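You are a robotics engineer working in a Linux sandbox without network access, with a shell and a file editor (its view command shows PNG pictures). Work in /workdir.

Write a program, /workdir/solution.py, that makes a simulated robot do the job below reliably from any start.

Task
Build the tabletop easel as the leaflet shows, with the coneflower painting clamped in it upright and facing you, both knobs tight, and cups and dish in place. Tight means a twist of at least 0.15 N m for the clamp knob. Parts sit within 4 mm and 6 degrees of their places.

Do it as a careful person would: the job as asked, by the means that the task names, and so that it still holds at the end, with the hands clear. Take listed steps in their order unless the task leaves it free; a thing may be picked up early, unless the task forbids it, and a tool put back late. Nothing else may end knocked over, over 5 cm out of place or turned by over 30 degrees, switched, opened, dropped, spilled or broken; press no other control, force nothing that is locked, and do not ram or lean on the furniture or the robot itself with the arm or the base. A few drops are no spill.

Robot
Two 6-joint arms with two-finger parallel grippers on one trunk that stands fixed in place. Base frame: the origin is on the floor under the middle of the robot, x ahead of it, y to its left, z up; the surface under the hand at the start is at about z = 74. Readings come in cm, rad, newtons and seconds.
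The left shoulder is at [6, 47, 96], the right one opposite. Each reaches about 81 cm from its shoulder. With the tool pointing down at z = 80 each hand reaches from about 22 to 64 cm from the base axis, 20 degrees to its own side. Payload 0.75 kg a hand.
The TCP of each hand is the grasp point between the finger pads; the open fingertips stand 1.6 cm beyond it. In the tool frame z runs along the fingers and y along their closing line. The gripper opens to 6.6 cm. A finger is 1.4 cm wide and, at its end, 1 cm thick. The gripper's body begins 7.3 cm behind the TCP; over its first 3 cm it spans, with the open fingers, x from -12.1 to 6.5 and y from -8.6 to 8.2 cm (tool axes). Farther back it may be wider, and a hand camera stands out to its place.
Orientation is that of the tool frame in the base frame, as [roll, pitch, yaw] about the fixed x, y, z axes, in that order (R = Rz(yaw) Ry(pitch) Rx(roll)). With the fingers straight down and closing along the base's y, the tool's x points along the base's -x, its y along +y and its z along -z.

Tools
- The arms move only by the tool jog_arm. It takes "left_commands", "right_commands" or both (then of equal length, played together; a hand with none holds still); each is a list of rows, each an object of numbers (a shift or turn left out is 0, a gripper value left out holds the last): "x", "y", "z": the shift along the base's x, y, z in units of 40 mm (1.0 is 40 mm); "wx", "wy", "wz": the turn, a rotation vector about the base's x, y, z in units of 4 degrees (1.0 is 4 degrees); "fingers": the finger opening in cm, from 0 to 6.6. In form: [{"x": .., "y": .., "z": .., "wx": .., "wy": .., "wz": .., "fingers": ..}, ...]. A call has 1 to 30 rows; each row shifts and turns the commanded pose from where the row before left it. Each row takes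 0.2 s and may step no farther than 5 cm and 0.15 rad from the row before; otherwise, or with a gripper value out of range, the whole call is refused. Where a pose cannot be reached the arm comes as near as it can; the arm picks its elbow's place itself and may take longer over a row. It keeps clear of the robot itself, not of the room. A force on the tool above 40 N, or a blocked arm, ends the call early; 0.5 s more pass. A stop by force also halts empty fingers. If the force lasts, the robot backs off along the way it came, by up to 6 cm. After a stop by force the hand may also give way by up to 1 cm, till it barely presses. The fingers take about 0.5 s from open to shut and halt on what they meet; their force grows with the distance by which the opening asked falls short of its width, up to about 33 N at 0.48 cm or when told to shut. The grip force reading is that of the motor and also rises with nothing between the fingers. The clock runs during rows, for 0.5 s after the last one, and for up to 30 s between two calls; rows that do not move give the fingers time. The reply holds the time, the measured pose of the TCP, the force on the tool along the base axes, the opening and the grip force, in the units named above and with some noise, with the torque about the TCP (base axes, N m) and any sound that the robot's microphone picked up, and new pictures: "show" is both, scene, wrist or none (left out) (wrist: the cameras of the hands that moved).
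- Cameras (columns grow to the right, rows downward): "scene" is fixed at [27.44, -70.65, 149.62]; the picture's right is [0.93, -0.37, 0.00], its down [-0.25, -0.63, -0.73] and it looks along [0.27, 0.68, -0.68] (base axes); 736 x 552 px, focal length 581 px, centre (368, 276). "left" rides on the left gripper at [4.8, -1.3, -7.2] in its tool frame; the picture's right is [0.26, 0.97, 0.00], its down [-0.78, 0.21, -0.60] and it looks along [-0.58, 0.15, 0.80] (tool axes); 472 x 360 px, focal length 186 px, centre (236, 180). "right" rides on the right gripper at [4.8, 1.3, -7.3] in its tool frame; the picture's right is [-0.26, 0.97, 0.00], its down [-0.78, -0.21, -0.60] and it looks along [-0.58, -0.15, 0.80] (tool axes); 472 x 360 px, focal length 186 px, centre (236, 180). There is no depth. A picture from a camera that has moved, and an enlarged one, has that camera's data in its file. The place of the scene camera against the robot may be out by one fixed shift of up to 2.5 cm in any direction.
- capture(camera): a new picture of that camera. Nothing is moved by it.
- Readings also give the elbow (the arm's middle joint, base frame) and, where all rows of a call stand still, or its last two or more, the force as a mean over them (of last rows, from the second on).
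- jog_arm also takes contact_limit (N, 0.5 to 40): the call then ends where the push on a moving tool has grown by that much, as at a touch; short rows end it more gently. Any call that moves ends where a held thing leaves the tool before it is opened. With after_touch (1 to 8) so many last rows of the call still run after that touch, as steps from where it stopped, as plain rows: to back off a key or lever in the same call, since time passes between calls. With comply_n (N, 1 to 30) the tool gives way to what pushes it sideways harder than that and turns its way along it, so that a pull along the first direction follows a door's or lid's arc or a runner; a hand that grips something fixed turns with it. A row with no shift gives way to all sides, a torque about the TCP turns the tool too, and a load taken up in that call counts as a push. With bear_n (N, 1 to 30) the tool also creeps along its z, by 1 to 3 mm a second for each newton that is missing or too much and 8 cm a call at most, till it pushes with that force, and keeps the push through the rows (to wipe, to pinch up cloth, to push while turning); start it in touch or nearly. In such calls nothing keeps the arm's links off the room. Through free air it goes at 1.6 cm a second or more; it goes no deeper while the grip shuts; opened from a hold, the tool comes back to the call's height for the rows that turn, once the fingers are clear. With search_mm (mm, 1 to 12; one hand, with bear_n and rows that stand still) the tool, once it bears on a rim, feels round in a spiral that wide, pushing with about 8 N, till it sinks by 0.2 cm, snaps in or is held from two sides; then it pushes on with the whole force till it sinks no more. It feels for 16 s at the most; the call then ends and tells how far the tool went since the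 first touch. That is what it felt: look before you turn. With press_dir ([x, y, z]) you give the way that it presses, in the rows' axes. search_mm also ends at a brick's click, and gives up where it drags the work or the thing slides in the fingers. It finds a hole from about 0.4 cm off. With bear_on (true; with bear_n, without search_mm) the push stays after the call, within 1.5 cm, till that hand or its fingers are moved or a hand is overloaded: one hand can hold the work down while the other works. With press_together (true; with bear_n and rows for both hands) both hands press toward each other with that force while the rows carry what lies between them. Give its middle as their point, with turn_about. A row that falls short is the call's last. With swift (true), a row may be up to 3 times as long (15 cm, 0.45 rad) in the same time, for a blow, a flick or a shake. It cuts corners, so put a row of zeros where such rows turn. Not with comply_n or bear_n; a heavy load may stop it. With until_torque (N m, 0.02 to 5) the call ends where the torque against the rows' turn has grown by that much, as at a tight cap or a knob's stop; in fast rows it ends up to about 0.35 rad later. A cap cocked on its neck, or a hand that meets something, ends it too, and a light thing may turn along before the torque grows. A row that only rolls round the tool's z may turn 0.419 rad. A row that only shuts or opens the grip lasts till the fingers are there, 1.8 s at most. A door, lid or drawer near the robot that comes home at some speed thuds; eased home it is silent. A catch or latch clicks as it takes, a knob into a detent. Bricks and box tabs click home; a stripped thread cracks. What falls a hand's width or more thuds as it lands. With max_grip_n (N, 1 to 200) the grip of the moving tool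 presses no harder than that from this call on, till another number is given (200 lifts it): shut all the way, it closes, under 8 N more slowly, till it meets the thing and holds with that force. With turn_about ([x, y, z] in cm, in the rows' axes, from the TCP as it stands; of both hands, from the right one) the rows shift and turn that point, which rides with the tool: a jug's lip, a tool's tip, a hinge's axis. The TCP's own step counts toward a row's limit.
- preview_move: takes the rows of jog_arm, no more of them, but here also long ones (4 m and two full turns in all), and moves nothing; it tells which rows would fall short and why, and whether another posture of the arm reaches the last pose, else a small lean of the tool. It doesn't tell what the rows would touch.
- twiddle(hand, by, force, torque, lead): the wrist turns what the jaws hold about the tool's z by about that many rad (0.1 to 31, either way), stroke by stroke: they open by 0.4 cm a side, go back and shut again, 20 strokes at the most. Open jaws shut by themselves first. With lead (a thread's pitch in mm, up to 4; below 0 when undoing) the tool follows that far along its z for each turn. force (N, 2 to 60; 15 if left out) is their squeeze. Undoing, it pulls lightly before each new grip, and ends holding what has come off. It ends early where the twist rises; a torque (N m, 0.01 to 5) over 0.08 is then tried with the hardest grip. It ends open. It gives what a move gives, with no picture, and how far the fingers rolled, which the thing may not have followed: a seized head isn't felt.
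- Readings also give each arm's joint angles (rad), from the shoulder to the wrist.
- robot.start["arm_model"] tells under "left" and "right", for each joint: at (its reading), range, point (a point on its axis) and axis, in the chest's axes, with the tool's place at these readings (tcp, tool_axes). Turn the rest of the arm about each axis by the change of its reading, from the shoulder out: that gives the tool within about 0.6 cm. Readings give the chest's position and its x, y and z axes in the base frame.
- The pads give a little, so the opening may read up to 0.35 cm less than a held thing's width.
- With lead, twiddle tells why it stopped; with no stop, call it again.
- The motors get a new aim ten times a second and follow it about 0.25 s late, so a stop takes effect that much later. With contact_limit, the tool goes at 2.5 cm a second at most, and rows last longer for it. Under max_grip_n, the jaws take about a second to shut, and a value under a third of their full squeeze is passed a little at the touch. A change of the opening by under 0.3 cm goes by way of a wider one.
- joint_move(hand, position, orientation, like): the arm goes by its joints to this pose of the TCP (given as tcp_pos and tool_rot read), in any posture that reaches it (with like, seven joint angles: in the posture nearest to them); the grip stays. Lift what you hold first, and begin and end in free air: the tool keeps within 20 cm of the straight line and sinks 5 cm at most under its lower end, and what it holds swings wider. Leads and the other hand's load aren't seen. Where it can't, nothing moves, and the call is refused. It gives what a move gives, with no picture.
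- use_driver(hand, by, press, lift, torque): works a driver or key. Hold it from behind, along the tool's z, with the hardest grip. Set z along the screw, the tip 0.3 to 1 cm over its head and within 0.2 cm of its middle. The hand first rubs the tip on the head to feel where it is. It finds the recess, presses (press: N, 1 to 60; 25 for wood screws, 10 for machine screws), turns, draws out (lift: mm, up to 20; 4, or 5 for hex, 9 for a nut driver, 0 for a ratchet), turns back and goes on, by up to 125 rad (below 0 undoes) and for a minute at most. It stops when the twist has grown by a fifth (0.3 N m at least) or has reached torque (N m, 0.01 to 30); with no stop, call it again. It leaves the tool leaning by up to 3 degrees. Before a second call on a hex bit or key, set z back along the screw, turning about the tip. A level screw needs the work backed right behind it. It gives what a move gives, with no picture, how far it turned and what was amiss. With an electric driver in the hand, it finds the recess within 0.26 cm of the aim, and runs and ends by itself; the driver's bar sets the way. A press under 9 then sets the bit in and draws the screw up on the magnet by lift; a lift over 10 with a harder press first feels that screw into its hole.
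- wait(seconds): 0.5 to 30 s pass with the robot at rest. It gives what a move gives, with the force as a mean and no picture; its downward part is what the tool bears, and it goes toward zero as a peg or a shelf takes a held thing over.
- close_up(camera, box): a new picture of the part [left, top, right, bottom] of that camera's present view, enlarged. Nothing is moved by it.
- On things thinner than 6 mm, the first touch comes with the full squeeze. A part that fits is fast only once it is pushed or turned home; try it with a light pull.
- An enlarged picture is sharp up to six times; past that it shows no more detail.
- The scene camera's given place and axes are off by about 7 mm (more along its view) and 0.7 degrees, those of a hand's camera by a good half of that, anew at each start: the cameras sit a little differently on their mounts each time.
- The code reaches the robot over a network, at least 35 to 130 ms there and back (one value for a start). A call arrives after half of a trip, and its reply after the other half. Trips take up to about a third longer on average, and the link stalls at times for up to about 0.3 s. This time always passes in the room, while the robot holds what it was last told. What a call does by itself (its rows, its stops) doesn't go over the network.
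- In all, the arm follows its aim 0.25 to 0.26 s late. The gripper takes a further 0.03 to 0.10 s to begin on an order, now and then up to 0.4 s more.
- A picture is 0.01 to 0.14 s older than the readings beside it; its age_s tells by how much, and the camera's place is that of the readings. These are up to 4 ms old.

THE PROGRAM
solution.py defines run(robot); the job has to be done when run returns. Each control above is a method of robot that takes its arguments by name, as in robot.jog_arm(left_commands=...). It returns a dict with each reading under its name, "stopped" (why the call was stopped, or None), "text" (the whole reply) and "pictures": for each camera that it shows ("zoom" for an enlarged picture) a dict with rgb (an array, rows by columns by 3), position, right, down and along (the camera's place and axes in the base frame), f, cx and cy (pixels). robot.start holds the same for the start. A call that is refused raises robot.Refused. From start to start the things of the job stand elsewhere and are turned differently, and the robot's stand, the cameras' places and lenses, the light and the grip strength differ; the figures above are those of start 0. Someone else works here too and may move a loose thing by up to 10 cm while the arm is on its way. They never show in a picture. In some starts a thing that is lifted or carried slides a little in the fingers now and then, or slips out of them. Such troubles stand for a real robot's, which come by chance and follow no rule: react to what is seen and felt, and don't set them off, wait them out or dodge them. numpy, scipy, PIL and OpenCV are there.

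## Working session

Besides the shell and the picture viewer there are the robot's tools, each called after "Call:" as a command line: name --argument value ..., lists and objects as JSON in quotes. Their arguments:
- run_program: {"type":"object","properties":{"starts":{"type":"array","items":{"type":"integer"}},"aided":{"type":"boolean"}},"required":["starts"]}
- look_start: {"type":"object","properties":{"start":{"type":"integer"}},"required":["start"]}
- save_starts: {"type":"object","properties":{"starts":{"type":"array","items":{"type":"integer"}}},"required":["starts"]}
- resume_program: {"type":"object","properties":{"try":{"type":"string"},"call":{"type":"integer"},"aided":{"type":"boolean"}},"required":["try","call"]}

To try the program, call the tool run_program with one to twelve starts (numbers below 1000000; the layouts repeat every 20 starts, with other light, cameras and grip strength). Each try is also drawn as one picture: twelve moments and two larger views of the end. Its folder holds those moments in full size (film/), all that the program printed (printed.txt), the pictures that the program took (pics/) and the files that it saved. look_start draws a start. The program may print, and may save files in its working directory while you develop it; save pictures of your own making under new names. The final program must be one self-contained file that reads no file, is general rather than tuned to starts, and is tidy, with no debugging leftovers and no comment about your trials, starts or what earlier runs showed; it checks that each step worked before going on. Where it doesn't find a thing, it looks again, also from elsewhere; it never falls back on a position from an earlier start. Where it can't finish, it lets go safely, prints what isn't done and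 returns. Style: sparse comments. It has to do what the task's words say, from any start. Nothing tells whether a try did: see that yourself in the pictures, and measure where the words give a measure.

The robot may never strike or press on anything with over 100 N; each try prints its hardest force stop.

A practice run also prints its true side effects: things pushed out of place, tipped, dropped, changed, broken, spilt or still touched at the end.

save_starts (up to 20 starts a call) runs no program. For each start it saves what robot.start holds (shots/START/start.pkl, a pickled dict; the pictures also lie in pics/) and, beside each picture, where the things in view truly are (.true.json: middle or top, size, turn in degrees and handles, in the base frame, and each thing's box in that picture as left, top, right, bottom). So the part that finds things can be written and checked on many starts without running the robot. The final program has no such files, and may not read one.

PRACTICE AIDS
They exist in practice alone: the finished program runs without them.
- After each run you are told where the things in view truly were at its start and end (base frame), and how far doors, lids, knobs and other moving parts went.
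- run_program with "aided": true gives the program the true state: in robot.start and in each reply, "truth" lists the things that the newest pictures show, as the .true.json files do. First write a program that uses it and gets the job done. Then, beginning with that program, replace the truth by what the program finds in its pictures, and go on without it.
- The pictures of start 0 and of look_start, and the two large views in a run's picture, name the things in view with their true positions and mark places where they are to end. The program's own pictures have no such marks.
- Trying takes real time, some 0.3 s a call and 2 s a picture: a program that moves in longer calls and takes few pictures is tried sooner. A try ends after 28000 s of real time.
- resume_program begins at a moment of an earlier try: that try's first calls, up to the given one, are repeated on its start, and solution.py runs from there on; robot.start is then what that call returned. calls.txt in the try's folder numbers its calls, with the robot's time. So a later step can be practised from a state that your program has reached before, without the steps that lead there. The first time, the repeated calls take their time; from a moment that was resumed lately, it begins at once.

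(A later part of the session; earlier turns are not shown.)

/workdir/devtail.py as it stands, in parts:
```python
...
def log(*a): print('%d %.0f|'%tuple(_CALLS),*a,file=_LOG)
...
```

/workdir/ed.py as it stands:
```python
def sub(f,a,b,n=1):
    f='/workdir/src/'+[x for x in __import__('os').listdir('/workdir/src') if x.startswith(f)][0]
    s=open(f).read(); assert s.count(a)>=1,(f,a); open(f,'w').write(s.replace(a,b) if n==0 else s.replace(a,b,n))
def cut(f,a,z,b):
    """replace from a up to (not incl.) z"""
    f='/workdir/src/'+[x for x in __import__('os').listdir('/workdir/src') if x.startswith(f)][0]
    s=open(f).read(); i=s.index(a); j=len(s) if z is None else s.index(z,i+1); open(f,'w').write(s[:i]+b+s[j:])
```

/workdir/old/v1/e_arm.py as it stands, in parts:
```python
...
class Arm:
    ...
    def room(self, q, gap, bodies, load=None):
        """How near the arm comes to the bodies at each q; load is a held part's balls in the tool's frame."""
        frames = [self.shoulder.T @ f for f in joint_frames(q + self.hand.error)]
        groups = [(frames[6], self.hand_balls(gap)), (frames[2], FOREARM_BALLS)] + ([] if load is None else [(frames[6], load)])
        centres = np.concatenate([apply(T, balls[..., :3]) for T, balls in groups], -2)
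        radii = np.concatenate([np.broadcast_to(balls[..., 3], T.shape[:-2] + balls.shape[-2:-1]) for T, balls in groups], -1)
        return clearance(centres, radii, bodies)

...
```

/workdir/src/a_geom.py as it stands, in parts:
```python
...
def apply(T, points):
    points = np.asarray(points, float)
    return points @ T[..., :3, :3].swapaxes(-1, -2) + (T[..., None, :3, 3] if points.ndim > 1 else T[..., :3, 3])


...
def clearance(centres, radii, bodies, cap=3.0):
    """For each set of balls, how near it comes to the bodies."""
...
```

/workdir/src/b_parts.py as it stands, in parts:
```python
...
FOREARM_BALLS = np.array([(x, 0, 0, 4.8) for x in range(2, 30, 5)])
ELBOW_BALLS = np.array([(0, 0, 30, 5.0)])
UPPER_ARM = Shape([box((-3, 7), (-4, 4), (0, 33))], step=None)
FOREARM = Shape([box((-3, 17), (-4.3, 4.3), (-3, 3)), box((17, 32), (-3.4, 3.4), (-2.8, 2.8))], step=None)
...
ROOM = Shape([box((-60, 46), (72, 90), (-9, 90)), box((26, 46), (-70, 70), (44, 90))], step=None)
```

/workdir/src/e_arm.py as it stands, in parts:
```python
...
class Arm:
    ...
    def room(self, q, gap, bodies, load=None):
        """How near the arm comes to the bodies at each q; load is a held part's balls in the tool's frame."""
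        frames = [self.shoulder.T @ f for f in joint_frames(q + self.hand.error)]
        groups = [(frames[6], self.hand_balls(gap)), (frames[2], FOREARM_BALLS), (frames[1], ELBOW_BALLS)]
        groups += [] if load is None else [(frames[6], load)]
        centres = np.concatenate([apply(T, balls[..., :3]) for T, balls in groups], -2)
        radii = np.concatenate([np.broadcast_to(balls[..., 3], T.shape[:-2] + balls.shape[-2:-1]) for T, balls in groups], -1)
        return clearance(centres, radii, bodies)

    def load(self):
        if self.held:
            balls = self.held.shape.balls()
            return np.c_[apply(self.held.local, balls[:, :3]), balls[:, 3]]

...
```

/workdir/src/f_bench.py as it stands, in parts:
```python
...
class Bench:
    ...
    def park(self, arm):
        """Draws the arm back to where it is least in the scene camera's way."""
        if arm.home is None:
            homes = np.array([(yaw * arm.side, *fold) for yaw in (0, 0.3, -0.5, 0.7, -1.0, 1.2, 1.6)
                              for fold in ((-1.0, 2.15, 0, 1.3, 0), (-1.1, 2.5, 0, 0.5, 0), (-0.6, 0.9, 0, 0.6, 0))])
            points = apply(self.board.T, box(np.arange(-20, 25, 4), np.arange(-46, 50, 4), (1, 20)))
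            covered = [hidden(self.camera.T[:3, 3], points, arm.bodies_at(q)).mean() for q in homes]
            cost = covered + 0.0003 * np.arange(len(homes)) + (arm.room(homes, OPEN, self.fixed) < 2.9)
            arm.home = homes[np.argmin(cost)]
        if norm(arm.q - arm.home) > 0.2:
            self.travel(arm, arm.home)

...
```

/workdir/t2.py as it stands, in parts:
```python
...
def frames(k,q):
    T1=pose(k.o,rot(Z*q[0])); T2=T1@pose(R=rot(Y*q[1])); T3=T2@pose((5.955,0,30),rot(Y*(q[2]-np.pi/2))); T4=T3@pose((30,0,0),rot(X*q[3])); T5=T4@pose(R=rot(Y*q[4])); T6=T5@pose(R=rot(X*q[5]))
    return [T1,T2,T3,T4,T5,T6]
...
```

```bash
cd /workdir; cat > lg2.sh <<'E'
#!/bin/bash
# lg2.sh RUNDIR from to [pattern]: condensed log between call numbers
awk -v a=${2:-0} -v b=${3:-99999} '$1+0>=a && $1+0<=b' /workdir/runs/$1/log.txt | grep -v '|   fit .*[0-9] *[0-9.]*s$\|CHECKPOINT\||     [a-z]* [0-9]\|^  \|^Trace\|^$\|^During' | grep "${4:-.}" | sed 's/  */ /g; s/np.float64//g' | cut -c1-${W:-140}
E
chmod +x lg2.sh; ./lg2.sh 023_start3 0 9999 "strokes\|holding\|HEIGHT\|STROKE\|yaw\|SOUND\|MISHAP\|CHECK" | cut -d'|' -f2 | sed 's/STROKE \[[^]]*\]/S/' | tail -48
```

```text
 S [-15.5 5.9 -1.3] twist 0.32 roll -0.02 gap 2.41
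 S [-15. 6.1 -1.1] twist 0.31 roll 0.02 gap 2.56
 S [-14.9 6.1 -0.1] twist 0.31 roll 0.00 gap 2.54
 HEIGHT 0.481 easel [-5.6 0.11] -0.4 [(40.0, 102.8)]
 S [-16.9 6.2 -4.6] twist 0.30 roll 0.01 gap 2.39
 S [-14.6 6.3 -3.4] twist 0.30 roll 0.05 gap 2.56
 S [-13.8 6.3 -0.3] twist 0.32 roll -0.14 gap 2.54
 HEIGHT 0.381 easel [-5.59 0.11] -0.4 [(42.0, 102.7)]
 S [-15.6 6.5 -1.3] twist 0.32 roll -0.11 gap 2.42
 S [-14.9 6.1 -2. ] twist 0.33 roll -0.05 gap 2.57
 S [-16.9 6.9 -3. ] twist 0.30 roll 0.02 gap 2.51
 HEIGHT 0.290 easel [-5.57 0.14] -0.3 [(44.0, 102.6)]
 S [-14.6 6. -1.7] twist 0.33 roll -0.07 gap 2.43
 S [-14.6 5.6 -1.8] twist 0.33 roll 0.10 gap 2.57
 S [-13.9 5.5 -0.3] twist 0.32 roll -0.04 gap 2.52
 HEIGHT 0.194 easel [-5.56 0.14] -0.4 [(44.0, 102.5)]
 S [-13.2 6.1 -2.1] twist 0.29 roll 0.03 gap 2.45
 yaw [-77.0]
 S [-16.2 6.3 -2.2] twist 0.33 roll -0.02 gap 2.60
 yaw [163.0]
 S [-14.1 6.3 -1.4] twist 0.28 roll -0.05 gap 2.50
 yaw [46.0]
 HEIGHT 0.099 easel [-5.55 0.14] -0.4 [(46.0, 102.4)]
 S [-16.3 6.6 -0.7] twist 0.31 roll -0.11 gap 2.48
 yaw [-77.0]
 S [-12.8 6.2 -0.1] twist 0.30 roll -0.11 gap 2.55
 yaw [164.0]
 S [-16.1 6.6 -0.6] twist 0.66 roll -0.15 gap 2.41
 yaw [56.0]
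 HEIGHT 0.011 easel [-5.57 0.25] -0.4 [(56.0, 102.3)]
 S [-14.7 6.3 -0.4] twist 0.32 roll -0.09 gap 2.47
 yaw [5.0]
 S [-12.6 4.4 -0.3] twist 0.34 roll -0.05 gap 2.47
 yaw [5.0]
 S [-15. 5.3 -1.2] twist 0.44 roll -0.06 gap 2.43
 yaw [-81.0]
 HEIGHT -0.028 easel [-5.58 0.26] -0.6 [(-81.0, 102.3)]
 S [-15.3 6.8 -0.9] twist 0.37 roll -0.08 gap 2.52
 yaw [-90.0]
 S [-12.2 5.6 1.7] twist 0.45 roll -0.17 gap 2.56
 yaw [-92.0]
 S [-15.4 5.3 -0.9] twist 0.45 roll -0.10 gap 2.56
 yaw [-92.0]
 HEIGHT -0.049 easel [-5.57 0.27] -0.7 [(-92.0, 102.3)]
 CHECK upright 0.8975351233438525 [ 0.02 -0.02 0. -0.37 0.14 1.1 ]
 CHECK upright 0.8123172682247476 [ 0.05 0.02 -0.04 -0.16 0.2 0.22]
 CHECK rail 0.77647619737147 [ 0.03 0.08 -0.06 0.1 0.07 -0.51]
 CHECK knob 0.7874943419837187 [ 0.07 0.02 -0.01 -0.24 -1.4 -61.4 ]
```

```bash
cd /workdir; grep -h SOUND runs/02*/log.txt | cut -d'|' -f2 | sort | uniq -c | sort -rn | head; grep -ih "crack\|thud\|click\|heard" runs/023*/moves.txt | cut -c1-300 | head -5; for s in 16 5 1 14 11 19; do echo == $s; ./lg2.sh 023_start$s 0 9999 "HEIGHT\|strokes" | awk '{if ($3=="HEIGHT") printf "%s(%s) ", $4, $(NF-1); else printf "\n%s %s %s %s: ", $1,$2,$4,$5}' | sed 's/\[(//g; s/\.0,//g'; echo; done
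```

```text
== 16

326 638| left 90: 
338 675| left 90: 0.589(-35) 0.506(-31) 0.441(-25) 0.356(-22) 0.297(-20) 0.226(-19) 0.163(-16) 0.152(-46) 
564 1176| left 120: 
576 1210| left 120: 0.046(-46) 
600 1271| left 120: 0.037(-49) 0.022(-85) 
== 5

711 1030| left 120: 0.580(101) 0.500(101) 0.382(102) 0.299(102) 0.219(103) 0.079(102) 0.022(107) -0.014(-32) -0.047(-36) 
922 1543| right 120: 0.589(124) 0.527(125) 0.407(127) 0.301(128) 0.186(129) 0.081(129) -0.008(144) -0.030(-13) 
== 1

961 2242| left 60: 0.575(126) 0.498(129) 0.400(129) 0.319(129) 0.195(130) 0.103(139) 0.026(161) 0.005(135) 
1268 2812| right 120: 0.575(0) 0.501(5) 0.399(6) 0.336(8) 0.228(9) 0.101(9) 0.019(32) 0.014(-78) 
== 14

658 1034| left 120: 0.513(130) 0.454(131) 0.503(131) 
723 1226| left 120: 
759 1265| left 120: 
770 1300| left 120: 0.395(131) 0.291(132) 0.275(135) 
862 1510| left 120: 0.160(135) 0.122(136) 0.023(146) 0.009(78) 
997 1817| right 120: 0.582(59) 0.509(59) 0.409(58) 0.305(58) 0.202(58) 0.102(58) 0.003(59) -0.018(-90) 
== 11

655 1052| left 120: 0.592(-106) 0.511(-96) 0.424(-92) 0.437(-93) 
742 1285| left 120: 0.366(-93) 0.365(-93) 0.296(-84) 0.199(-80) 0.161(-109) 0.092(-112) 0.069(-115) 
932 1715| right 120: 0.593(129) 0.519(130) 0.396(130) 0.312(130) 0.206(133) 0.102(131) 0.015(145) -0.002(61) 
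== 19

1032 2066| left 120: 0.620(-137) 0.513(-135) 0.414(-134) 0.326(-133) 0.219(-131) 0.116(-128) 0.027(-117) 0.003(-167) 
```

```bash
cd /workdir && for s in 16 5 1 14 11 19; do echo == $s; W=110 ./lg2.sh 023_start$s 0 9999 "STEP\|MISHAP\|ASIDE\|SHOVE\|IN THE" | awk '{if ($3=="STEP") printf "%s%s:%s ", $2, $1, substr($4,1,3); else {printf "\n   %s\n", $0}}' | grep -v '^$' | head -22; done
```

```text
== 16
107|42:upr 209|108:upr 286|151:rai 348|204:kno 
   210 365| MISHAP no way was found to bring the knob to its place
386|219:kno 
   219 386| MISHAP no way was found to bring the knob to its place
403|227:kno 
   227 403| MISHAP no clear way for the right arm
437|247:kno 
   260 483| MISHAP the knob is not where it was
499|270:kno 
   329 661| MISHAP no clear way for the right arm
675|338:kno 
   541 1125| MISHAP the knob does not go down on its stud
1176|564:kno 
   567 1195| MISHAP no clear way for the right arm
1210|576:kno 
   589 1248| MISHAP stopped in row 9 (left hand): the held thing left the tool; the commanded pose is now the mea
1271|600:kno 
== 5
110|42:upr 204|98:upr 288|143:peg 479|321:peg 579|402:led 703|484:pai 787|534:cla 847|589:rai 948|662:kno 1492|882:kno 1924|1076:dis 2016|1149:cup 
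   1169 2055| MISHAP the right hand has no place to look from
2063|1178:cup 
   1181 2072| MISHAP the right hand has no place to look from
2080|1190:cup 2118|1217:cup 
   1217 2118| MISHAP no clear way for the right arm
2169|1228:cup 
   1232 2206| MISHAP the cup has gone
2217|1241:cup 
   1246 2256| MISHAP the cup has gone
2290|1292:cup 
   1297 2337| MISHAP the cup has gone
2358|1308:cup 
   1312 2400| MISHAP the cup has gone
2419|1322:cup 
   1327 2462| MISHAP the cup has gone
2515|1372:cup 
   1377 2562| MISHAP the cup has gone
2584|1388:cup 
   1393 2629| MISHAP the cup has gone
   1395 2634| MISHAP no clear way for the right arm
   1406 2670| MISHAP no clear way for the right arm
== 1
   2 9| MISHAP stopped in row 5 (left hand): the arm was blocked (upper arm on something outside); the commanded 
   3 10| MISHAP stopped in row 2 (left hand): the arm was blocked; the commanded pose is now the measured one
   4 12| MISHAP stopped in row 7 (left hand): the arm was blocked (upper arm on something outside); the commanded
   8 20| MISHAP stopped in row 6 (left hand): the force on the tool passed its limit at 40 N (the readings are fr
   55 101| ASIDE dish
139|79:upr 
   97 173| MISHAP stopped in row 11 (left hand): the held thing left the tool; the commanded pose is now the meas
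181|107:upr 240|146:upr 336|209:peg 
   255 393| MISHAP the peg is not home
407|265:peg 431|278:peg 512|346:led 611|420:pai 
   425 621| SHOVE painting 15.0 left [60.43 23.54 75.36] [57.94 31.35 75.3 ]
   499 724| MISHAP the right arm cannot follow a line
737|509:pai 737|509:cla 830|581:rai 922|654:kno 
   658 959| MISHAP the knob has gone
970|667:kno 
   694 1236| MISHAP the knob could not be taken hold of
1244|703:kno 
   706 1277| MISHAP the knob has gone
1303|741:kno 
   769 1571| MISHAP the knob could not be taken hold of
1579|778:kno 
   805 1813| MISHAP the knob could not be taken hold of
== 14
   42 108| ASIDE knob
151|65:upr 221|109:upr 335|176:peg 437|244:peg 528|309:led 663|388:pai 
   394 681| SHOVE painting 7.7 left [52.11 43.45 75.21] [54.3 43.63 75.3 ]
   402 695| MISHAP stopped in row 8 (left hand): the force on the tool passed its limit at 40 N (the readings are
701|411:pai 
   415 708| SHOVE painting 7.5 left [52.33 43.7 75.19] [54.52 43.79 75.3 ]
   426 723| SHOVE painting 7.6 left [54.4 44. 75.15] [54.46 41.8 75.3 ]
837|508:cla 900|561:rai 961|614:kno 
   709 1196| MISHAP the knob does not go down on its stud
   712 1204| MISHAP no clear way for the right arm
1226|723:kno 
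   724 1234| MISHAP no clear way for the right arm
1265|759:kno 
   759 1265| MISHAP no clear way for the right arm
1300|770:kno 
   821 1453| MISHAP the knob does not go down on its stud
   824 1460| MISHAP no clear way for the right arm
1510|862:kno 1731|943:kno 2200|1142:dis 2344|1241:cup 
   1364 2510| MISHAP the cup does not go in
2545|1376:cup 2634|1413:cup 
   1511 2729| MISHAP a part has come out of its place
2770|1521:peg 
== 11
   71 160| ASIDE dish
   96 203| ASIDE knob
   121 249| ASIDE knob
296|147:upr 369|189:upr 463|249:peg 543|310:peg 611|359:led 738|438:pai 816|487:cla 881|541:rai 978|610:kno 
   731 1262| MISHAP the knob does not go down on its stud
1285|742:kno 1653|890:kno 2117|1088:dis 2248|1199:cup 2341|1246:cup 
   1324 2425| MISHAP a part has come out of its place
2462|1335:peg 
   1339 2506| MISHAP the peg has gone
2763|1394:peg 
   1438 2888| MISHAP the peg is not in the hand as it should be
3135|1527:upr 
   1532 3149| MISHAP the upright has gone
   1728 3967| MISHAP no base was found
3969|1737:upr 
   1741 4005| MISHAP the upright has gone
   1938 4888| MISHAP no base was found
   2135 5589| MISHAP no base was found
   2334 6307| MISHAP no base was found
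   2531 7007| MISHAP no base was found
== 19
   40 105| ASIDE cup
   70 159| IN THE WAY knob
194|93:upr 282|145:upr 367|188:peg 
   207 406| MISHAP no clear way for the right arm
419|214:peg 464|240:peg 537|295:led 650|370:pai 
   376 669| SHOVE painting 7.2 left [49.34 55.54 74.76] [49.45 53.34 75.3 ]
   387 686| SHOVE painting 7.5 left [49.42 53.61 74.93] [47.23 53.5 75.3 ]
   398 702| SHOVE painting 7.2 left [47.08 53.81 74.89] [49.28 53.84 75.3 ]
   409 718| SHOVE painting 7.2 left [49.44 54.14 74.88] [51.64 54.23 75.3 ]
   419 731| SHOVE painting 7.1 left [51.74 54.56 74.86] [53.94 54.69 75.3 ]
   430 747| SHOVE painting 7.0 left [53.85 54.95 74.83] [54.23 49.17 75.3 ]
   453 787| MISHAP the painting was not gripped
798|460:pai 
   474 825| MISHAP the painting was not gripped
832|480:pai 
   484 844| SHOVE painting 7.2 left [59.16 44.05 75.3 ] [59.7 47.41 75.3 ]
   493 861| MISHAP stopped in row 4 (left hand): the force on the tool passed its limit at 40 N (the readings are
892|517:pai 
   535 944| MISHAP the painting was not gripped
955|542:pai 
   546 966| SHOVE painting 7.3 left [59.28 43.37 75.29] [60.06 46.67 75.3 ]
   552 978| MISHAP stopped in row 5 (left hand): the force on the tool passed its limit at 40 N (the readings are
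```

```bash
cd /workdir && head -12 runs/023_start1/moves.txt | cut -c1-260; for s in 16 5 14 11 19 3; do head -2 runs/023_start$s/moves.txt | cut -c1-60; done; grep -h "^7[0-9][0-9] " runs/023_start14/moves.txt | head -1 | cut -c1-400
```

```text
1 jog_arm ('l', [-0.96, -0.61, 0.9, -0.02, 0.6, 0.01], [-1.0, -0.61, 0.89, 0.0, 0.59, 0.0], [-4.3, -2.8, -6.5], 6.58) 
2 jog_arm ('r', [0.88, 0.24, 1.34, 0.0, 1.55, 0.87], [-0.0, -1.01, 2.15, 0.0, 1.29, -0.0], [-6.8, -8.6, -5.0], 6.61) 
3 jog_arm ('l', [-1.12, -0.56, 0.91, 0.53, 0.9, 0.01], [-1.0, -0.61, 0.89, -0.0, 0.59, 0.0], [-0.5, -0.1, -1.5], 6.58) 
4 jog_arm ('l', [-1.11, -0.56, 0.9, 0.31, 0.73, -0.02], [-1.0, -0.61, 0.89, -0.0, 0.59, -0.0], [-2.0, -2.4, 3.3], 6.58) 
5 jog_arm ('l', [-1.03, -0.58, 0.9, -0.01, 0.6, 0.0], [-1.0, -0.61, 0.89, -0.0, 0.59, 0.0], [6.2, -6.1, 12.5], 6.58) 
6 jog_arm ('r', [-0.01, -1.0, 2.14, 0.02, 1.3, -0.01], [-0.0, -1.01, 2.15, 0.0, 1.29, -0.0], [2.5, -1.9, 4.9], 6.61) 
8 jog_arm ('l', [-1.0, -0.58, 1.03, 0.18, 0.72, -0.04], [0.0, -1.01, 2.15, -0.0, 1.3, -0.0], [3.1, -2.1, -2.8], 6.58) 
9 jog_arm ('l', [0.3, -1.05, 2.14, -0.24, 1.34, 0.25], [0.0, -1.01, 2.15, -0.0, 1.3, -0.0], [3.1, 1.9, 5.4], 6.58) 
10 jog_arm ('l', [-0.03, -1.01, 2.15, 0.02, 1.31, -0.02], [-0.0, -0.99, 2.15, 0.0, 1.29, -0.0], [-3.0, 0.8, 3.6], 6.58) 
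18 jog_arm ('l', [-0.04, -1.01, 2.16, 0.04, 1.31, -0.04], [-0.0, -0.99, 2.15, 0.0, 1.29, -0.0], [-1.6, 2.0, -1.4], 1.96) 
19 jog_arm ('l', [-0.04, -1.01, 2.16, 0.04, 1.31, -0.04], [-0.0, -0.99, 2.15, 0.0, 1.29, -0.0], [-1.8, 1.6, -0.4], 1.96) 
21 jog_arm ('l', [-0.04, -1.01, 2.16, 0.03, 1.3, -0.03], [-0.0, -0.99, 2.15, 0.0, 1.29, -0.0], [-2.4, -1.1, -1.2], 6.58) 
1 jog_arm ('l', [-0.01, -1.01, 2.15, 0.01, 1.3, -0.01], [0.0
2 jog_arm ('r', [-0.86, -0.18, 1.68, 0.58, 1.48, -0.49], [-1
1 jog_arm ('l', [-0.01, -1.01, 2.16, 0.01, 1.29, -0.01], [0.
2 jog_arm ('r', [-0.3, 0.11, 1.3, -1.46, 1.86, 1.38], [-1.6,
1 jog_arm ('l', [-0.01, -1.01, 2.15, 0.0, 1.3, -0.0], [0.0, 
2 jog_arm ('r', [-0.43, -0.09, 1.56, -1.45, 1.79, 1.24], [-1
1 jog_arm ('l', [-0.04, -1.01, 2.15, 0.03, 1.31, -0.04], [0.
2 jog_arm ('r', [-0.46, 0.38, 1.08, 0.12, 1.5, 1.23], [-1.6,
1 jog_arm ('l', [-0.01, -1.01, 2.16, 0.01, 1.29, -0.0], [0.0
2 jog_arm ('r', [-0.4, -0.13, 1.56, -1.44, 1.81, 1.27], [-1.
1 jog_arm ('l', [-0.01, -1.01, 2.15, 0.01, 1.3, -0.01], [0.0
2 jog_arm ('r', [-0.69, -0.03, 1.66, 0.67, 1.46, -0.54], [-1
700 jog_arm ('l', [-0.47, 0.67, 1.02, -1.16, 1.35, 1.39], [-0.46, 0.66, 1.0, -1.16, 1.36, 1.38], [-8.9, 4.4, 0.0], 4.27) 
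```

```bash
cd /workdir && python - <<'E'
from ed import *
sub('e',"""(frames[2], FOREARM_BALLS), (frames[1], ELBOW_BALLS)]
        groups += [] if load is None else [(frames[6], load)]""","""(frames[2], FOREARM_BALLS)] + ([] if load is None else [(frames[6], load)])""")
sub('e',"        return clearance(centres, radii, bodies)\n","""        elbow = clearance(apply(frames[1], 30 * Z)[..., None, :], 5.5, [body for body in bodies if body.shape is ROOM])
        return np.minimum(clearance(centres, radii, bodies), elbow)
""")
sub('b',"ELBOW_BALLS = np.array([(0, 0, 30, 5.0)])\n","")
sub('f',"for yaw in (0, 0.3, -0.5, 0.7, -1.0, 1.2, 1.6)","for yaw in (0, 0.3, 0.7, 1.2, 1.6)")
E
sed -n '/^def clearance/,/^def hidden/p' src/a_geom.py; ./lg2.sh 023_start14 705 775; grep "^7[0-2][0-9] \|^7[56][0-9] " runs/023_start14/moves.txt | tail -22 | cut -c1-120
```

```text
def clearance(centres, radii, bodies, cap=3.0):
    """For each set of balls, how near it comes to the bodies."""
    flat, radii = centres.reshape(-1, 3), np.broadcast_to(radii, centres.shape[:-1]).ravel()
    gaps = np.full(len(flat), cap)
    if len(flat):
        low, high = (flat - radii[:, None] - cap).T.copy(), (flat + radii[:, None] + cap).T.copy()
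        lowest, highest = low.min(1), high.max(1)
        for body in bodies:
            T = body.T
            corners = apply(T, body.shape.corners)
            a, b = corners.min(0), corners.max(0)
            if np.all(a < highest) and np.all(b > lowest):
                near = np.flatnonzero((low[2] < b[2]) & (high[1] > a[1]) & (low[1] < b[1]) & (high[0] > a[0])
                                      & (low[0] < b[0]) & (high[2] > a[2]))
                local = (flat[near] - T[:3, 3]) @ T[:3, :3]
                for solid in body.shape.solids if len(near) else ():
                    gaps[near] = np.minimum(gaps[near], solid.distance(local) - radii[near])
    return gaps.reshape(centres.shape[:-1]).min(-1)


def hidden(eye, points, bodies):
707 1191| sight 1 doubt 0.104 off [-0.04 -0.05 -0.15] [ -4.6 -0.05 -61.41]
707 1191| HEIGHT 0.503 easel [-5.32 0.17] 0.2 [(131.0, 102.7)]
709 1196| MISHAP the knob does not go down on its stud
712 1204| MISHAP no clear way for the right arm
723 1226| SITE 0.4004370997936737 0.5376412908105099
723 1226| STEP knob 1
723 1226| strokes left 120 [ 0.84 0.22 -0.5 ]
724 1234| MISHAP no clear way for the right arm
739 1265| CHECK upright 0.7370554299688616 [ 0.06 0.05 -0.16 -0. 0.25 0.84]
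742 1265| CHECK upright 0.7026415654976282 [ 0.04 -0. -0.12 -0.15 0.14 0.52]
745 1265| CHECK painting 0.727106103109927 [ 0.09 -0.02 0.02 -0.07 4.38 0.35]
747 1265| CHECK clamp 0.7476794972510203 [-0.04 -0.02 -0.02 -0.13 3.63 0.26]
750 1265| CHECK ledge 0.6986054469175432 [ 0.1 0.02 0.06 -0.19 -2.02 0.21]
753 1265| CHECK rail 0.8049939673781551 [ 0.14 0.01 0. -0.07 -0.39 0.04]
756 1265| CHECK peg 0.6850641037185443 [-0.02 0.02 0.24 -0.14 -4.78 0.5 ]
759 1265| CHECK peg 0.6978634410522788 [ 0.01 -0.03 0.03 -1.47 -4.47 -0.32]
759 1265| SITE 0.3932288331343798 0.5790170532072612
759 1265| STEP knob 1
759 1265| strokes left 120 [ 0.84 0.22 -0.5 ]
759 1265| MISHAP no clear way for the right arm
770 1300| SITE 0.3864706909529201 0.5403541514360959
770 1300| STEP knob 1
770 1300| strokes left 120 [ 0.84 0.22 -0.5 ]
704 jog_arm ('l', [-0.47, 0.66, 1.03, -1.16, 1.35, 1.38], [-0.46, 0.66, 1.0, -1.16, 1.36, 1.38], [-15.0, 7.3, -1.3], 2.5
705 jog_arm ('l', [-0.47, 0.66, 1.03, -1.16, 1.35, 1.4], [-0.46, 0.66, 1.0, -1.16, 1.36, 1.38], [4.1, -3.0, 3.1], 4.25) 
706 jog_arm ('l', [-1.06, 0.74, 0.72, 0.79, 1.52, -1.32], [-1.07, 0.73, 0.7, 0.81, 1.53, -1.31], [-9.3, 18.0, -5.0], 4.2
708 jog_arm ('l', [-1.13, 0.75, 0.58, 0.81, 1.66, -1.27], [-1.13, 0.74, 0.57, 0.81, 1.66, -1.27], [-9.8, 20.4, -5.8], 4.
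709 jog_arm ('r', [1.02, 0.49, 1.66, -0.15, 0.86, -1.24], [1.03, 0.44, 1.64, -0.15, 0.88, -1.24], [0.3, 0.7, -7.2], 0.0)
710 jog_arm ('l', [-1.13, 0.76, 0.58, 0.81, 1.65, -1.27], [-1.13, 0.74, 0.57, 0.81, 1.66, -1.27], [6.1, -12.9, 5.6], 5.2
711 jog_arm ('r', [1.03, 0.48, 1.66, -0.15, 0.86, -1.23], [1.03, 0.44, 1.64, -0.15, 0.88, -1.24], [4.0, 5.7, -5.6], 1.02
712 jog_arm ('l', [-0.03, -1.01, 2.15, 0.02, 1.3, -0.02], [0.0, -1.01, 2.15, -0.0, 1.29, 0.0], [1.6, 1.0, 5.3], 5.25) 
713 jog_arm ('l', [-0.03, -1.01, 2.15, 0.02, 1.3, -0.02], [0.0, -1.01, 2.15, -0.0, 1.29, 0.0], [1.4, 1.0, 5.4], 6.26) 
714 jog_arm ('r', [1.03, 0.48, 1.66, -0.15, 0.86, -1.23], [1.03, 0.44, 1.64, -0.15, 0.88, -1.24], [1.5, 4.2, -3.6], 2.02
715 jog_arm ('r', [-0.55, -0.06, 2.28, -0.4, 0.56, -1.0], [-1.6, -1.11, 2.48, 0.0, 0.5, 0.0], [6.0, -4.4, -3.1], 2.02) 
716 jog_arm ('r', [-1.66, -1.1, 2.52, 0.14, 0.49, -0.14], [-1.6, -1.11, 2.48, 0.0, 0.5, 0.0], [0.9, -1.6, -4.0], 2.02) 
717 jog_arm ('r', [-1.6, -1.09, 2.5, -0.01, 0.5, 0.01], [-1.6, -1.09, 2.48, -0.0, 0.5, 0.0], [-0.6, 2.5, -6.2], 2.02) 
724 jog_arm ('l', [-1.13, 0.77, 0.55, 0.82, 1.67, -1.26], [-1.14, 0.76, 0.52, 0.82, 1.68, -1.26], [-6.8, 18.2, -7.1], 4.
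725 jog_arm ('l', [-1.13, 0.77, 0.55, 0.82, 1.67, -1.26], [-1.14, 0.76, 0.52, 0.82, 1.68, -1.26], [4.7, -9.1, 5.2], 5.24
726 jog_arm ('r', [-1.59, -1.09, 2.5, -0.03, 0.5, 0.04], [-1.6, -1.09, 2.48, -0.0, 0.5, 0.0], [0.2, 0.6, -0.7], 2.99) 
727 jog_arm ('l', [0.05, -1.0, 2.14, -0.04, 1.3, 0.04], [0.0, -1.01, 2.15, -0.0, 1.29, 0.0], [2.3, 0.4, 5.6], 5.24) 
760 jog_arm ('l', [-1.49, 0.22, 2.04, 1.26, 0.92, -1.51], [-1.49, 0.2, 2.04, 1.28, 0.93, -1.53], [-0.1, -3.3, 2.5], 6.26
761 jog_arm ('r', [1.49, 0.12, 2.19, -1.42, 0.83, 1.72], [1.5, 0.11, 2.19, -1.43, 0.84, 1.73], [-0.9, 2.4, 1.2], 3.99) 
762 jog_arm ('l', [-0.01, -1.01, 2.16, 0.0, 1.3, -0.01], [0.0, -1.01, 2.15, -0.0, 1.3, 0.0], [3.1, -1.6, 4.0], 6.26) 
763 jog_arm ('r', [-0.55, -0.11, 2.27, -0.11, 1.05, 0.25], [-1.6, -1.11, 2.48, -0.0, 0.49, 0.0], [6.0, -5.4, -3.0], 3.99
764 jog_arm ('r', [-1.61, -1.1, 2.5, 0.04, 0.5, -0.04], [-1.6, -1.11, 2.48, -0.0, 0.49, 0.0], [-0.8, -0.6, -2.2], 3.99) 
```

```bash
cd /workdir && W=120 ./lg2.sh 023_start14 1470 1515 CHECK | cut -d'|' -f2; W=120 ./lg2.sh 023_start11 1290 1325 "CHECK.*peg" | cut -d'|' -f2;  W=120 ./lg2.sh 023_start1 1300 1900 "CHECK.*peg\|MISHAP\|STEP" | head -14; W=120 ./lg2.sh 023_start14 1241 1376 | head -24
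```

```text
 CHECK upright 0.5635874384223907 [ 0.04 -0.02 -0.18 -0.1 0.14 1.19]
 CHECK upright 0.6373236200511457 [ 0.03 -0.02 -0.22 -0.21 -0.01 -0.28]
 CHECK painting 0.1846792787000816 [ 0.05 -0.03 0.04 0.01 4.7 0.25]
 CHECK clamp 0.0813536512725433 [-0.02 -0.03 0.04 -0.07 4.15 0.14]
 CHECK ledge 0.18619058873112304 [ 0.09 0.05 0.13 0.04 -1.24 0.36]
 CHECK rail 0.5183597190578215 [ 0.09 0.02 -0.07 -0.15 -0.5 -1.1 ]
 CHECK dish 0.5570709548158151 [-0. 0.02 0.05 -0.49 1.4 0.44]
 CHECK cup 0.6288805802106103 [ 0.02 -0.06 0.01 0.11 0.25 0.82]
 CHECK cup 0.6670658719878355 [ 0. -0.07 0.01 -0.57 0.26 -0.37]
 CHECK knob 0.3155022783773359 [ -0. 0.07 0.07 0.71 0.72 -56.54]
 CHECK knob 0.5415395582358813 [ -0. -0.03 0.15 0.11 -0.87 -62.74]
 CHECK peg 0.024486478045394437 [ 0.04 0.08 0.35 -0.14 -4.2 -4.15]
 CHECK peg 0.04181869401870283 [ 0.16 -0.03 0.22 -2.34 -4.08 4.32]
 CHECK peg 0.08779244377252732 [ 0.17 -0.12 0.04 8.45 -0.48 3.92]
 CHECK peg 0.02692497875939824 [ 0.19 0.01 -0.18 -0.99 -4.87 1.6 ]
1418 3215| STEP dish 0
1498 3324| MISHAP the dish could not be taken hold of
1507 3335| STEP dish 0
1571 3422| MISHAP the dish could not be taken hold of
1580 3433| STEP dish 0
1694 3568| MISHAP the dish does not go in
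1738 3610| CHECK peg 0.8943791063579271 [ 0.02 0.05 0.04 0.15 -7.14 -6.45]
1741 3610| CHECK peg 0.8045782002446489 [ 0.06 -0.03 0.09 -0.22 -7.47 -4.17]
1741 3610| STEP dish 0
1805 3696| STEP cup 1
1842 3752| STEP cup -1
1241 2344| REST dish [0.05 0.09 0.1 0.02 0.39 0.26]
1241 2344| SITE 0.554364017434252 0.3940457217819978
1241 2344| STEP cup 1
1241 2344| PLAN cup [('1.3', 'l', 'NoneType'), ('inf', 'r', 'NoneType')]
1241 2344| hold left [0. 0. 2.5] z [ 0.26 -0. -0.97] y [ 0. 1. -0.] q [-0.24 0.43 1.71 -0.34 0.84 1.15]
1254 2386| closing, off by [-0.08 0.01 -0.03] [ 6.9 -1.7 -4.9]
1255 2388| gap 4.10 for 4.20
1258 2390| PLAN cup [('0.6', 'l', 'NoneType')]
1258 2390| hold left [ 0.06 -0.01 2.49] z [ 0.26 -0. -0.97] y [ 0. 1. -0.] q [-0.28 0.53 1.69 -0.33 0.75 1.07]
1268 2413| sight 3 doubt 0.036 off [ 0.01 -0.74 2.12] [0.29 0.11 1.13]
1273 2419| sight 3 doubt 0.031 off [-0.04 0.11 0.57] [ 0.11 0.07 -0.15]
1282 2429| sight 3 doubt 0.031 off [-0.07 -0.11 0.32] [-0.43 -0.1 0.12]
1283 2432| entered to -0.06 [ 0.21 -0.35] [-6. 7.1 11.6]
1287 2434| sight 3 doubt 0.031 off [-0.06 0.07 0.48] [0.22 0.41 0.08]
1294 2440| sight 3 doubt 0.030 off [-0. 0.02 0.36] [-0.02 0.13 0.36]
1295 2443| entered to -0.05 [ 0.09 -0.22] [-3.3 4.1 13.2]
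1299 2445| sight 3 doubt 0.031 off [-0.06 -0.04 0.67] [ 0.05 -0.06 -0.27]
1304 2449| sight 3 doubt 0.029 off [-0.01 0.03 0.31] [ 0.08 0.08 -0.07]
1305 2452| entered to -0.04 [ 0.22 -0.33] [ 0. 0.5 13.2]
1309 2454| sight 3 doubt 0.030 off [-0.03 0.08 0.54] [ 0.13 0.14 -0.05]
1318 2464| sight 3 doubt 0.030 off [-0.07 -0.02 0.35] [-0.01 0.16 -0.27]
1319 2467| entered to 0.00 [ 0.11 -0.27] [-0.9 3.7 13.1]
1323 2469| sight 3 doubt 0.030 off [-0.03 0.01 0.57] [ 0.38 0.13 -0.19]
1330 2476| sight 3 doubt 0.030 off [0.01 0.03 0.33] [0.07 0.3 0.3 ]
```

```bash
cd /workdir && cat > t33.py <<'E'
import pickle,glob,sys,numpy as np
run=sys.argv[1]; lo,hi=int(sys.argv[2]),int(sys.argv[3]); names=sys.argv[4].split(',')
last={}
for n in sorted(int(f.split('/')[-1][:-4]) for f in glob.glob(f'runs/{run}/d/*.pkl')):
    if not lo<=n<=hi: continue
    t=pickle.load(open(f'runs/{run}/d/{n}.pkl','rb'))['truth'] or []
    for x in t:
        if any(k in x['name'] for k in names):
            c=np.array(x['centre']); L=last.setdefault(x['name'],[])
            j=min(range(len(L)),key=lambda i:np.linalg.norm(L[i]-c),default=None)
            d=9 if j is None else np.linalg.norm(L[j]-c)
            if d>float(sys.argv[5]):
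                print(n,x['name'].split()[-1],c.round(2),x['yaw'],x['tilt'])
                if d<4: L[j]=c
                else: L.append(c)
E
python t33.py 023_start14 240 1515 peg,ledge,base 0.19 | awk '$1>375' | head -50
```

```text
386 ledge [42.9 -0.9 85.8] -89.0 9
707 ledge [43.1 -0.9 85.8] -89.0 12
819 peg [42.8  4.7 84. ] 64.0 82
819 peg [43.  -6.3 83.9] -97.0 82
880 base [40.2 -0.8 78.3] -90.0 0
907 ledge [43.2 -0.7 85.8] -90.0 12
1041 base [40.4 -0.8 78.3] -90.0 0
1079 peg [42.5  4.8 84. ] 73.0 85
1097 peg [42.3  4.7 84. ] 82.0 87
1097 peg [42.8 -6.3 84. ] -95.0 84
1097 ledge [43.3 -0.8 85.6] -89.0 16
1111 peg [42.1  4.7 83.9] 98.0 92
1117 peg [42.6 -6.3 84. ] -93.0 85
1132 peg [41.9  4.7 83.6] 132.0 104
1138 peg [42.3 -6.3 83.9] -88.0 89
1232 peg [41.9  4.7 83.4] 146.0 113
1232 ledge [43.2 -0.8 85.4] -90.0 16
1264 base [40.4  0.7 78.3] -91.0 0
1264 peg [42.   6.2 83.4] 147.0 114
1264 peg [42.  -4.8 83.9] -84.0 95
1264 ledge [43.1  0.7 85.4] -91.0 12
1285 peg [42.   6.2 83.1] 155.0 126
1307 peg [40.2  6.2 78.8] 164.0 180
1307 ledge [43.1  0.7 85.2] -91.0 12
1454 peg [41.9 -4.8 83.7] -80.0 100
```

```bash
cd /workdir && for a in "5 480 1400" "1 420 1900" "11 430 1330" "19 370 1624"; do set -- $a; echo == $1; python - $1 $2 $3 <<'E'
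import pickle,glob,sys,numpy as np
run='023_start'+sys.argv[1]; lo,hi=int(sys.argv[2]),int(sys.argv[3]); last={}; base=None
for n in sorted(int(f.split('/')[-1][:-4]) for f in glob.glob(f'runs/{run}/d/*.pkl')):
    if n>hi: break
    t=pickle.load(open(f'runs/{run}/d/{n}.pkl','rb'))['truth'] or []
    for x in t:
        if x['name']=='easel base': base=np.array(x['centre'])
    if n<lo: continue
    for x in t:
        if x['name']=='stop peg':
            c=np.array(x['centre'])-base; k=int(c[1]>0)
            v=(c[0],x['yaw'])
            if k not in last or abs(v[0]-last[k][0])>.15 or abs(v[1]-last[k][1])>15: print('%d:%s %.1f y%d t%d |'%(n,'RL'[k],c[0],x['yaw'],x['tilt']),end=' '); last[k]=v
print()
E
done; grep -h "REST peg" runs/02[23]*/log.txt | cut -d'|' -f2
```

```text
== 5
482:R 2.9 y-92 t82 | 482:L 2.9 y75 t82 | 
== 1
420:L 3.0 y-88 t82 | 420:R 2.6 y92 t82 | 1033:R 2.8 y92 t82 | 
== 11
436:L 3.0 y119 t82 | 436:R 2.8 y93 t82 | 728:R 2.6 y91 t82 | 774:L 2.8 y117 t82 | 880:R 2.4 y91 t83 | 961:L 2.6 y114 t83 | 982:R 2.1 y91 t86 | 1003:L 2.4 y108 t84 | 1003:R 1.8 y89 t90 | 1022:L 2.2 y103 t86 | 1022:R 1.6 y87 t98 | 1040:L 1.9 y89 t90 | 1055:L 1.7 y69 t96 | 1055:R -0.2 y74 t180 | 1077:L 1.6 y50 t106 | 
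== 19
370:R 2.9 y-86 t82 | 370:L 2.9 y-117 t82 | 
    REST peg [-0.04 -0.03  0.09 -0.32 -4.84  1.48]
    REST peg [-0.08  0.02  0.06 -2.18 -4.55  2.1 ]
    REST peg [-0.07  0.03  0.13 -0.71 -3.37  0.52]
    REST peg [-0.08 -0.03  0.08 -2.35 -4.37 -0.88]
    REST peg [-0.1   0.08  0.15 -5.73 -5.02 -2.36]
    REST peg [ -0.17  -0.04   0.4    1.29  -3.43 -15.95]
    REST peg [  0.01  -0.05   0.01  -0.61  -2.73 -12.02]
    REST peg [-0.05 -0.03  0.12 -0.46 -8.93 -5.29]
    REST peg [ 0.01  0.02 -0.29 -1.17 -5.22  1.34]
    REST peg [ 0.02 -0.15 -0.    9.32 -0.59  4.43]
    REST peg [-0.05 -0.02  0.1   0.24 -3.02  0.11]
    REST peg [-0.01  0.02 -0.05  0.14 -3.43 -2.19]
    REST peg [-0.03 -0.05  0.11  0.56 -4.11  3.23]
    REST peg [-0.06  0.04  0.11 -0.62 -3.55 -0.24]
    REST peg [-0.08  0.02  0.1   0.28 -3.32 -3.  ]
    REST peg [-0.04  0.03  0.06 -0.62 -3.64 -5.16]
```

```bash
cd /workdir && for a in "14 940 1142" "11 890 1088" "5 882 1076"; do set -- $a; echo == $1; W=100 ./lg2.sh 023_start$1 $2 $3 "holding\|sight\|strokes" | cut -d'|' -f2 | tail -9;  W=120 ./lg2.sh 023_start$1 $2 $3 "STROKE" | cut -d'|' -f2 | sed -n '7,10p' | cut -c1-100; done; grep -h "holding" runs/023*/log.txt | cut -d'|' -f2 | awk '{print $3,$(NF-3)}' | tr '\n' ' '
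```

```text
== 14
 holding down left [ 0.16 0.05 -0.99] -1.133879346836551 [-3.9 3.3 17.8]
 sight 2 doubt 0.211 off [-0.03 -0.03 -0.07] [ -0.81 -1.35 -59.88]
 sight 2 doubt 0.209 off [-0.02 0.01 -0.14] [ -0.6 -0.65 -61.74]
 sight 2 doubt 0.205 off [-0.01 0.01 -0.24] [ -0.53 -0.21 -60.97]
 sight 2 doubt 0.210 off [-0.03 0.01 -0.34] [ -0.59 -0.5 -59.88]
 sight 2 doubt 0.209 off [-0. 0.01 -0.45] [ -0.33 -0.27 -60.05]
 sight 2 doubt 0.212 off [ 0.01 -0.01 -0.55] [ -0.14 0.31 -60.2 ]
 sight 2 doubt 0.214 off [ 0.03 -0.03 -0.65] [ -0.12 -0.05 -61.19]
 sight 2 doubt 0.163 off [ 0. 0.01 -0.67] [ 1.33 0.23 -60.32]
 STROKE [-0.13 -0.03 0.08 -0. 0. -0. ] [ -6.3 -13.9 -4.6] twist 0.32 roll 0.05 gap 2.56
 STROKE [-0.06 -0.07 0.05 -0. -0.01 0. ] [ -6.8 -13.3 -2. ] twist 0.36 roll -0.04 gap 2.51
 STROKE [-0.01 0.02 0.02 0. 0. 0. ] [ -7. -13.7 -5.3] twist 0.38 roll 0.11 gap 2.46
 STROKE [-0.09 -0.05 -0.01 -0.01 0. 0. ] [ -7.1 -13. -3.3] twist 0.31 roll 0.05 gap 2.57
== 11
 holding down left [ 0.12 -0.06 -0.99] -1.1395653858830173 [-1.9 0.2 15.6]
 sight 2 doubt 0.054 off [-0. -0. -0.06] [ -0.75 -0.78 -60.4 ]
 sight 2 doubt 0.057 off [ 0.05 0.02 -0.13] [ -0.23 -0.66 -62.26]
 sight 2 doubt 0.057 off [ 0. -0. -0.25] [ -0.92 -0.82 -62.13]
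 sight 2 doubt 0.057 off [-0. 0.01 -0.34] [ 0.37 -0.53 -63.09]
 sight 2 doubt 0.058 off [ 0.01 -0.01 -0.44] [ -1.01 -1.04 -63.09]
 sight 2 doubt 0.056 off [ 0.03 -0.01 -0.55] [ -0.94 -1. -63.39]
 sight 2 doubt 0.056 off [ 0.04 -0.02 -0.63] [ -0.67 -0.94 -63.74]
 sight 2 doubt 0.059 off [ 0.08 0. -0.65] [ 0.9 -0.89 -62.78]
 STROKE [ 0.09 0.02 -0.01 -0. 0. -0. ] [ -8.2 -15.7 -6.3] twist 0.28 roll 0.05 gap 2.43
 STROKE [-0.11 -0.05 0.16 -0.01 -0. 0. ] [ -7.9 -14.3 1. ] twist 0.31 roll -0.04 gap 2.55
 STROKE [ 0.38 -0. 0.18 0. 0.01 0.01] [ -9.6 -15.8 -6.5] twist 0.32 roll 0.05 gap 2.54
 STROKE [ 0.15 -0.13 0.03 -0.01 -0. -0. ] [ -7.5 -14.6 -3.3] twist 0.33 roll -0.06 gap 2.42
== 5
 holding down left [ 0.21 -0.01 -0.98] -1.063990588698232 [-1. 0.3 15.7]
 sight 2 doubt 0.223 off [-0.01 0.02 -0.06] [ -1.24 -0.77 -58.74]
 sight 2 doubt 0.218 off [ 0.01 0.02 -0.12] [ -0.63 0.16 -58.67]
 sight 2 doubt 0.210 off [ 0.08 0.04 -0.24] [ -1.5 -0.56 -58.77]
 sight 2 doubt 0.215 off [ 0.07 0.01 -0.35] [ -1.12 -0.4 -57.94]
 sight 2 doubt 0.217 off [ 0.08 0. -0.46] [ -1.27 -0.46 -59.36]
 sight 2 doubt 0.216 off [ 0.05 0. -0.57] [ -1.23 -0.63 -58.23]
 sight 2 doubt 0.223 off [-0.03 -0.04 -0.66] [ -0.38 -0.46 -57.04]
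 sight 2 doubt 0.223 off [-0.02 -0.04 -0.68] [ -0.53 -0.22 -56.85]
 STROKE [ 0.31 -0.03 0.18 -0. 0. -0. ] [-4.4 -9.7 -4.2] twist 0.24 roll 0.02 gap 2.40
 STROKE [ 0.07 -0.15 0.03 -0.01 0. -0. ] [ -8.6 -17.6 -4.1] twist 0.23 roll -0.03 gap 2.56
 STROKE [ 0.11 -0. 0.2 -0. 0. -0.01] [ -8.5 -18.9 -5.6] twist 0.22 roll 0.02 gap 2.55
 STROKE [ 0.01 -0. 0.19 0.01 -0. -0.01] [ -8.1 -17.9 -1.7] twist 0.25 roll -0.13 gap 2.42
right -1.1142136921959178 left [-3.7 right -1.0279964101820838 right -1.0204880763492383 left -1.1395653858830173 right -1.0269880463053482 right -1.053251736119762 right -1.055368186887634 left -1.133879346836551 right -1.0400211955504233 right -1.02213996287675 right -0.8825829429110996 right -1.1445031948261573 right -0.9836412310697966 right -1.1052769913300153 left -1.063990588698232 
```

```bash
cd /workdir; W=150 ./lg2.sh 023_start14 388 470 | grep -v SITE | head -24; grep "^40[0-2] \|^42[0-2] " runs/023_start14/moves.txt | cut -c1-150; python t33.py 023_start14 380 470 painting 0.1; python t33.py 023_start19 370 640 painting 0.3
```

```text
388 663| REST ledge [ 0.08 0.01 0.07 -0.08 -3.83 0.07]
388 663| STEP painting 0
394 681| SHOVE painting 7.7 left [52.11 43.45 75.21] [54.3 43.63 75.3 ]
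402 695| STOP stopped in row 8 (left hand): the force on the tool passed its limit at 40 N (the readings are from after the stop); the commanded pose 
402 695| MISHAP stopped in row 8 (left hand): the force on the tool passed its limit at 40 N (the readings are from after the stop); the commanded pos
411 701| STEP painting 0
415 708| SHOVE painting 7.5 left [52.33 43.7 75.19] [54.52 43.79 75.3 ]
426 723| SHOVE painting 7.6 left [54.4 44. 75.15] [54.46 41.8 75.3 ]
438 743| PLAN painting [('13.0', 'l', 'tuple'), ('inf', 'l', 'NoneType'), ('inf', 'r', 'NoneType')]
438 743| hold left [ 0. -3. 10.2] z [ 0. 0.5 -0.87] y [-1. -0. -0.] q [ 0.46 0.45 2.61 -2.21 1.03 -1.65]
447 760| closing, off by [ 0.5 -0.2 -0.11] [-8.9 1.4 7.7]
448 761| gap 0.34 for 0.40
451 764| PLAN painting [('7.2', 'l', 'tuple'), ('inf', 'l', 'NoneType')]
451 764| hold left [ 0.02 -4.04 11.54] z [ 0.01 0.47 -0.88] y [-1. -0. -0.01] q [ 0.21 0.35 2.43 -2.32 0.81 -1.87]
451 764| to [ 0. -7.49 3.58] z [ 0. 0.97 -0.26] y [1. 0. 0.]
465 794| closing, off by [-0.01 -0.03 -0.01] [0. 0.9 2.3]
466 795| gap 0.30 for 0.40
400 jog_arm ('l', [-0.13, 0.45, 2.01, -0.04, 0.65, -0.23], [-0.13, 0.44, 2.0, -0.05, 0.65, -0.23], [-5.5, 1.1, 3.2], 2.96) 
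401 jog_arm ('l', [-0.13, 0.45, 2.01, -0.04, 0.66, -0.23], [-0.13, 0.42, 2.01, -0.04, 0.66, -0.22], [8.1, -0.8, -5.6], 2.96) 
402 jog_arm ('l', [-0.13, 0.5, 1.94, -0.04, 0.71, -0.18], [-0.11, 0.53, 1.87, -0.04, 0.71, -0.2], [6.8, 0.0, 2.8], 2.95) 
420 jog_arm ('l', [-0.12, 0.44, 2.0, -0.05, 0.67, -0.16], [-0.11, 0.44, 2.01, -0.05, 0.66, -0.17], [1.8, -0.4, 4.3], 2.96) 
421 jog_arm ('l', [-0.12, 0.45, 2.0, -0.04, 0.65, -0.17], [-0.12, 0.45, 1.99, -0.04, 0.66, -0.17], [-6.6, 0.8, 2.6], 2.96) 
422 jog_arm ('l', [-0.11, 0.53, 1.87, -0.04, 0.72, -0.14], [-0.1, 0.53, 1.86, -0.04, 0.71, -0.15], [-14.6, 0.5, 9.8], 2.96) 
386 painting [50.6 42.2 75.2] 95.0 7
406 painting [50.8 42.4 75.1] 92.0 7
424 painting [52.9 42.7 75.1] 92.0 6
436 painting [52.9 40.6 75.3] 92.0 0
450 painting [54.5 39.5 81.6] 87.0 26
453 painting [25.1 10.8 86.2] -83.0 78
457 painting [25.2 10.7 86.2] -83.0 78
470 painting [25.  10.6 86.1] -83.0 78
370 painting [47.8 55.8 74.8] 3.0 6
385 painting [47.9 53.9 74.9] 3.0 7
396 painting [45.5 54.1 74.9] 1.0 7
407 painting [47.9 54.4 74.9] 3.0 7
417 painting [50.2 54.9 74.9] 3.0 6
428 painting [52.3 55.3 74.8] 4.0 6
439 painting [52.6 49.9 75.3] 5.0 0
458 painting [58.1 46.9 75.3] 1.0 0
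478 painting [57.6 44.4 75.3] -9.0 0
540 painting [57.7 43.7 75.3] -13.0 0
572 painting [58.5 46.4 75.3] -14.0 0
591 painting [59.7 44.3 75.3] -8.0 0
628 painting [60.  42.3 82.4] -5.0 31
636 painting [60.2 41.3 75.3] 13.0 0
```

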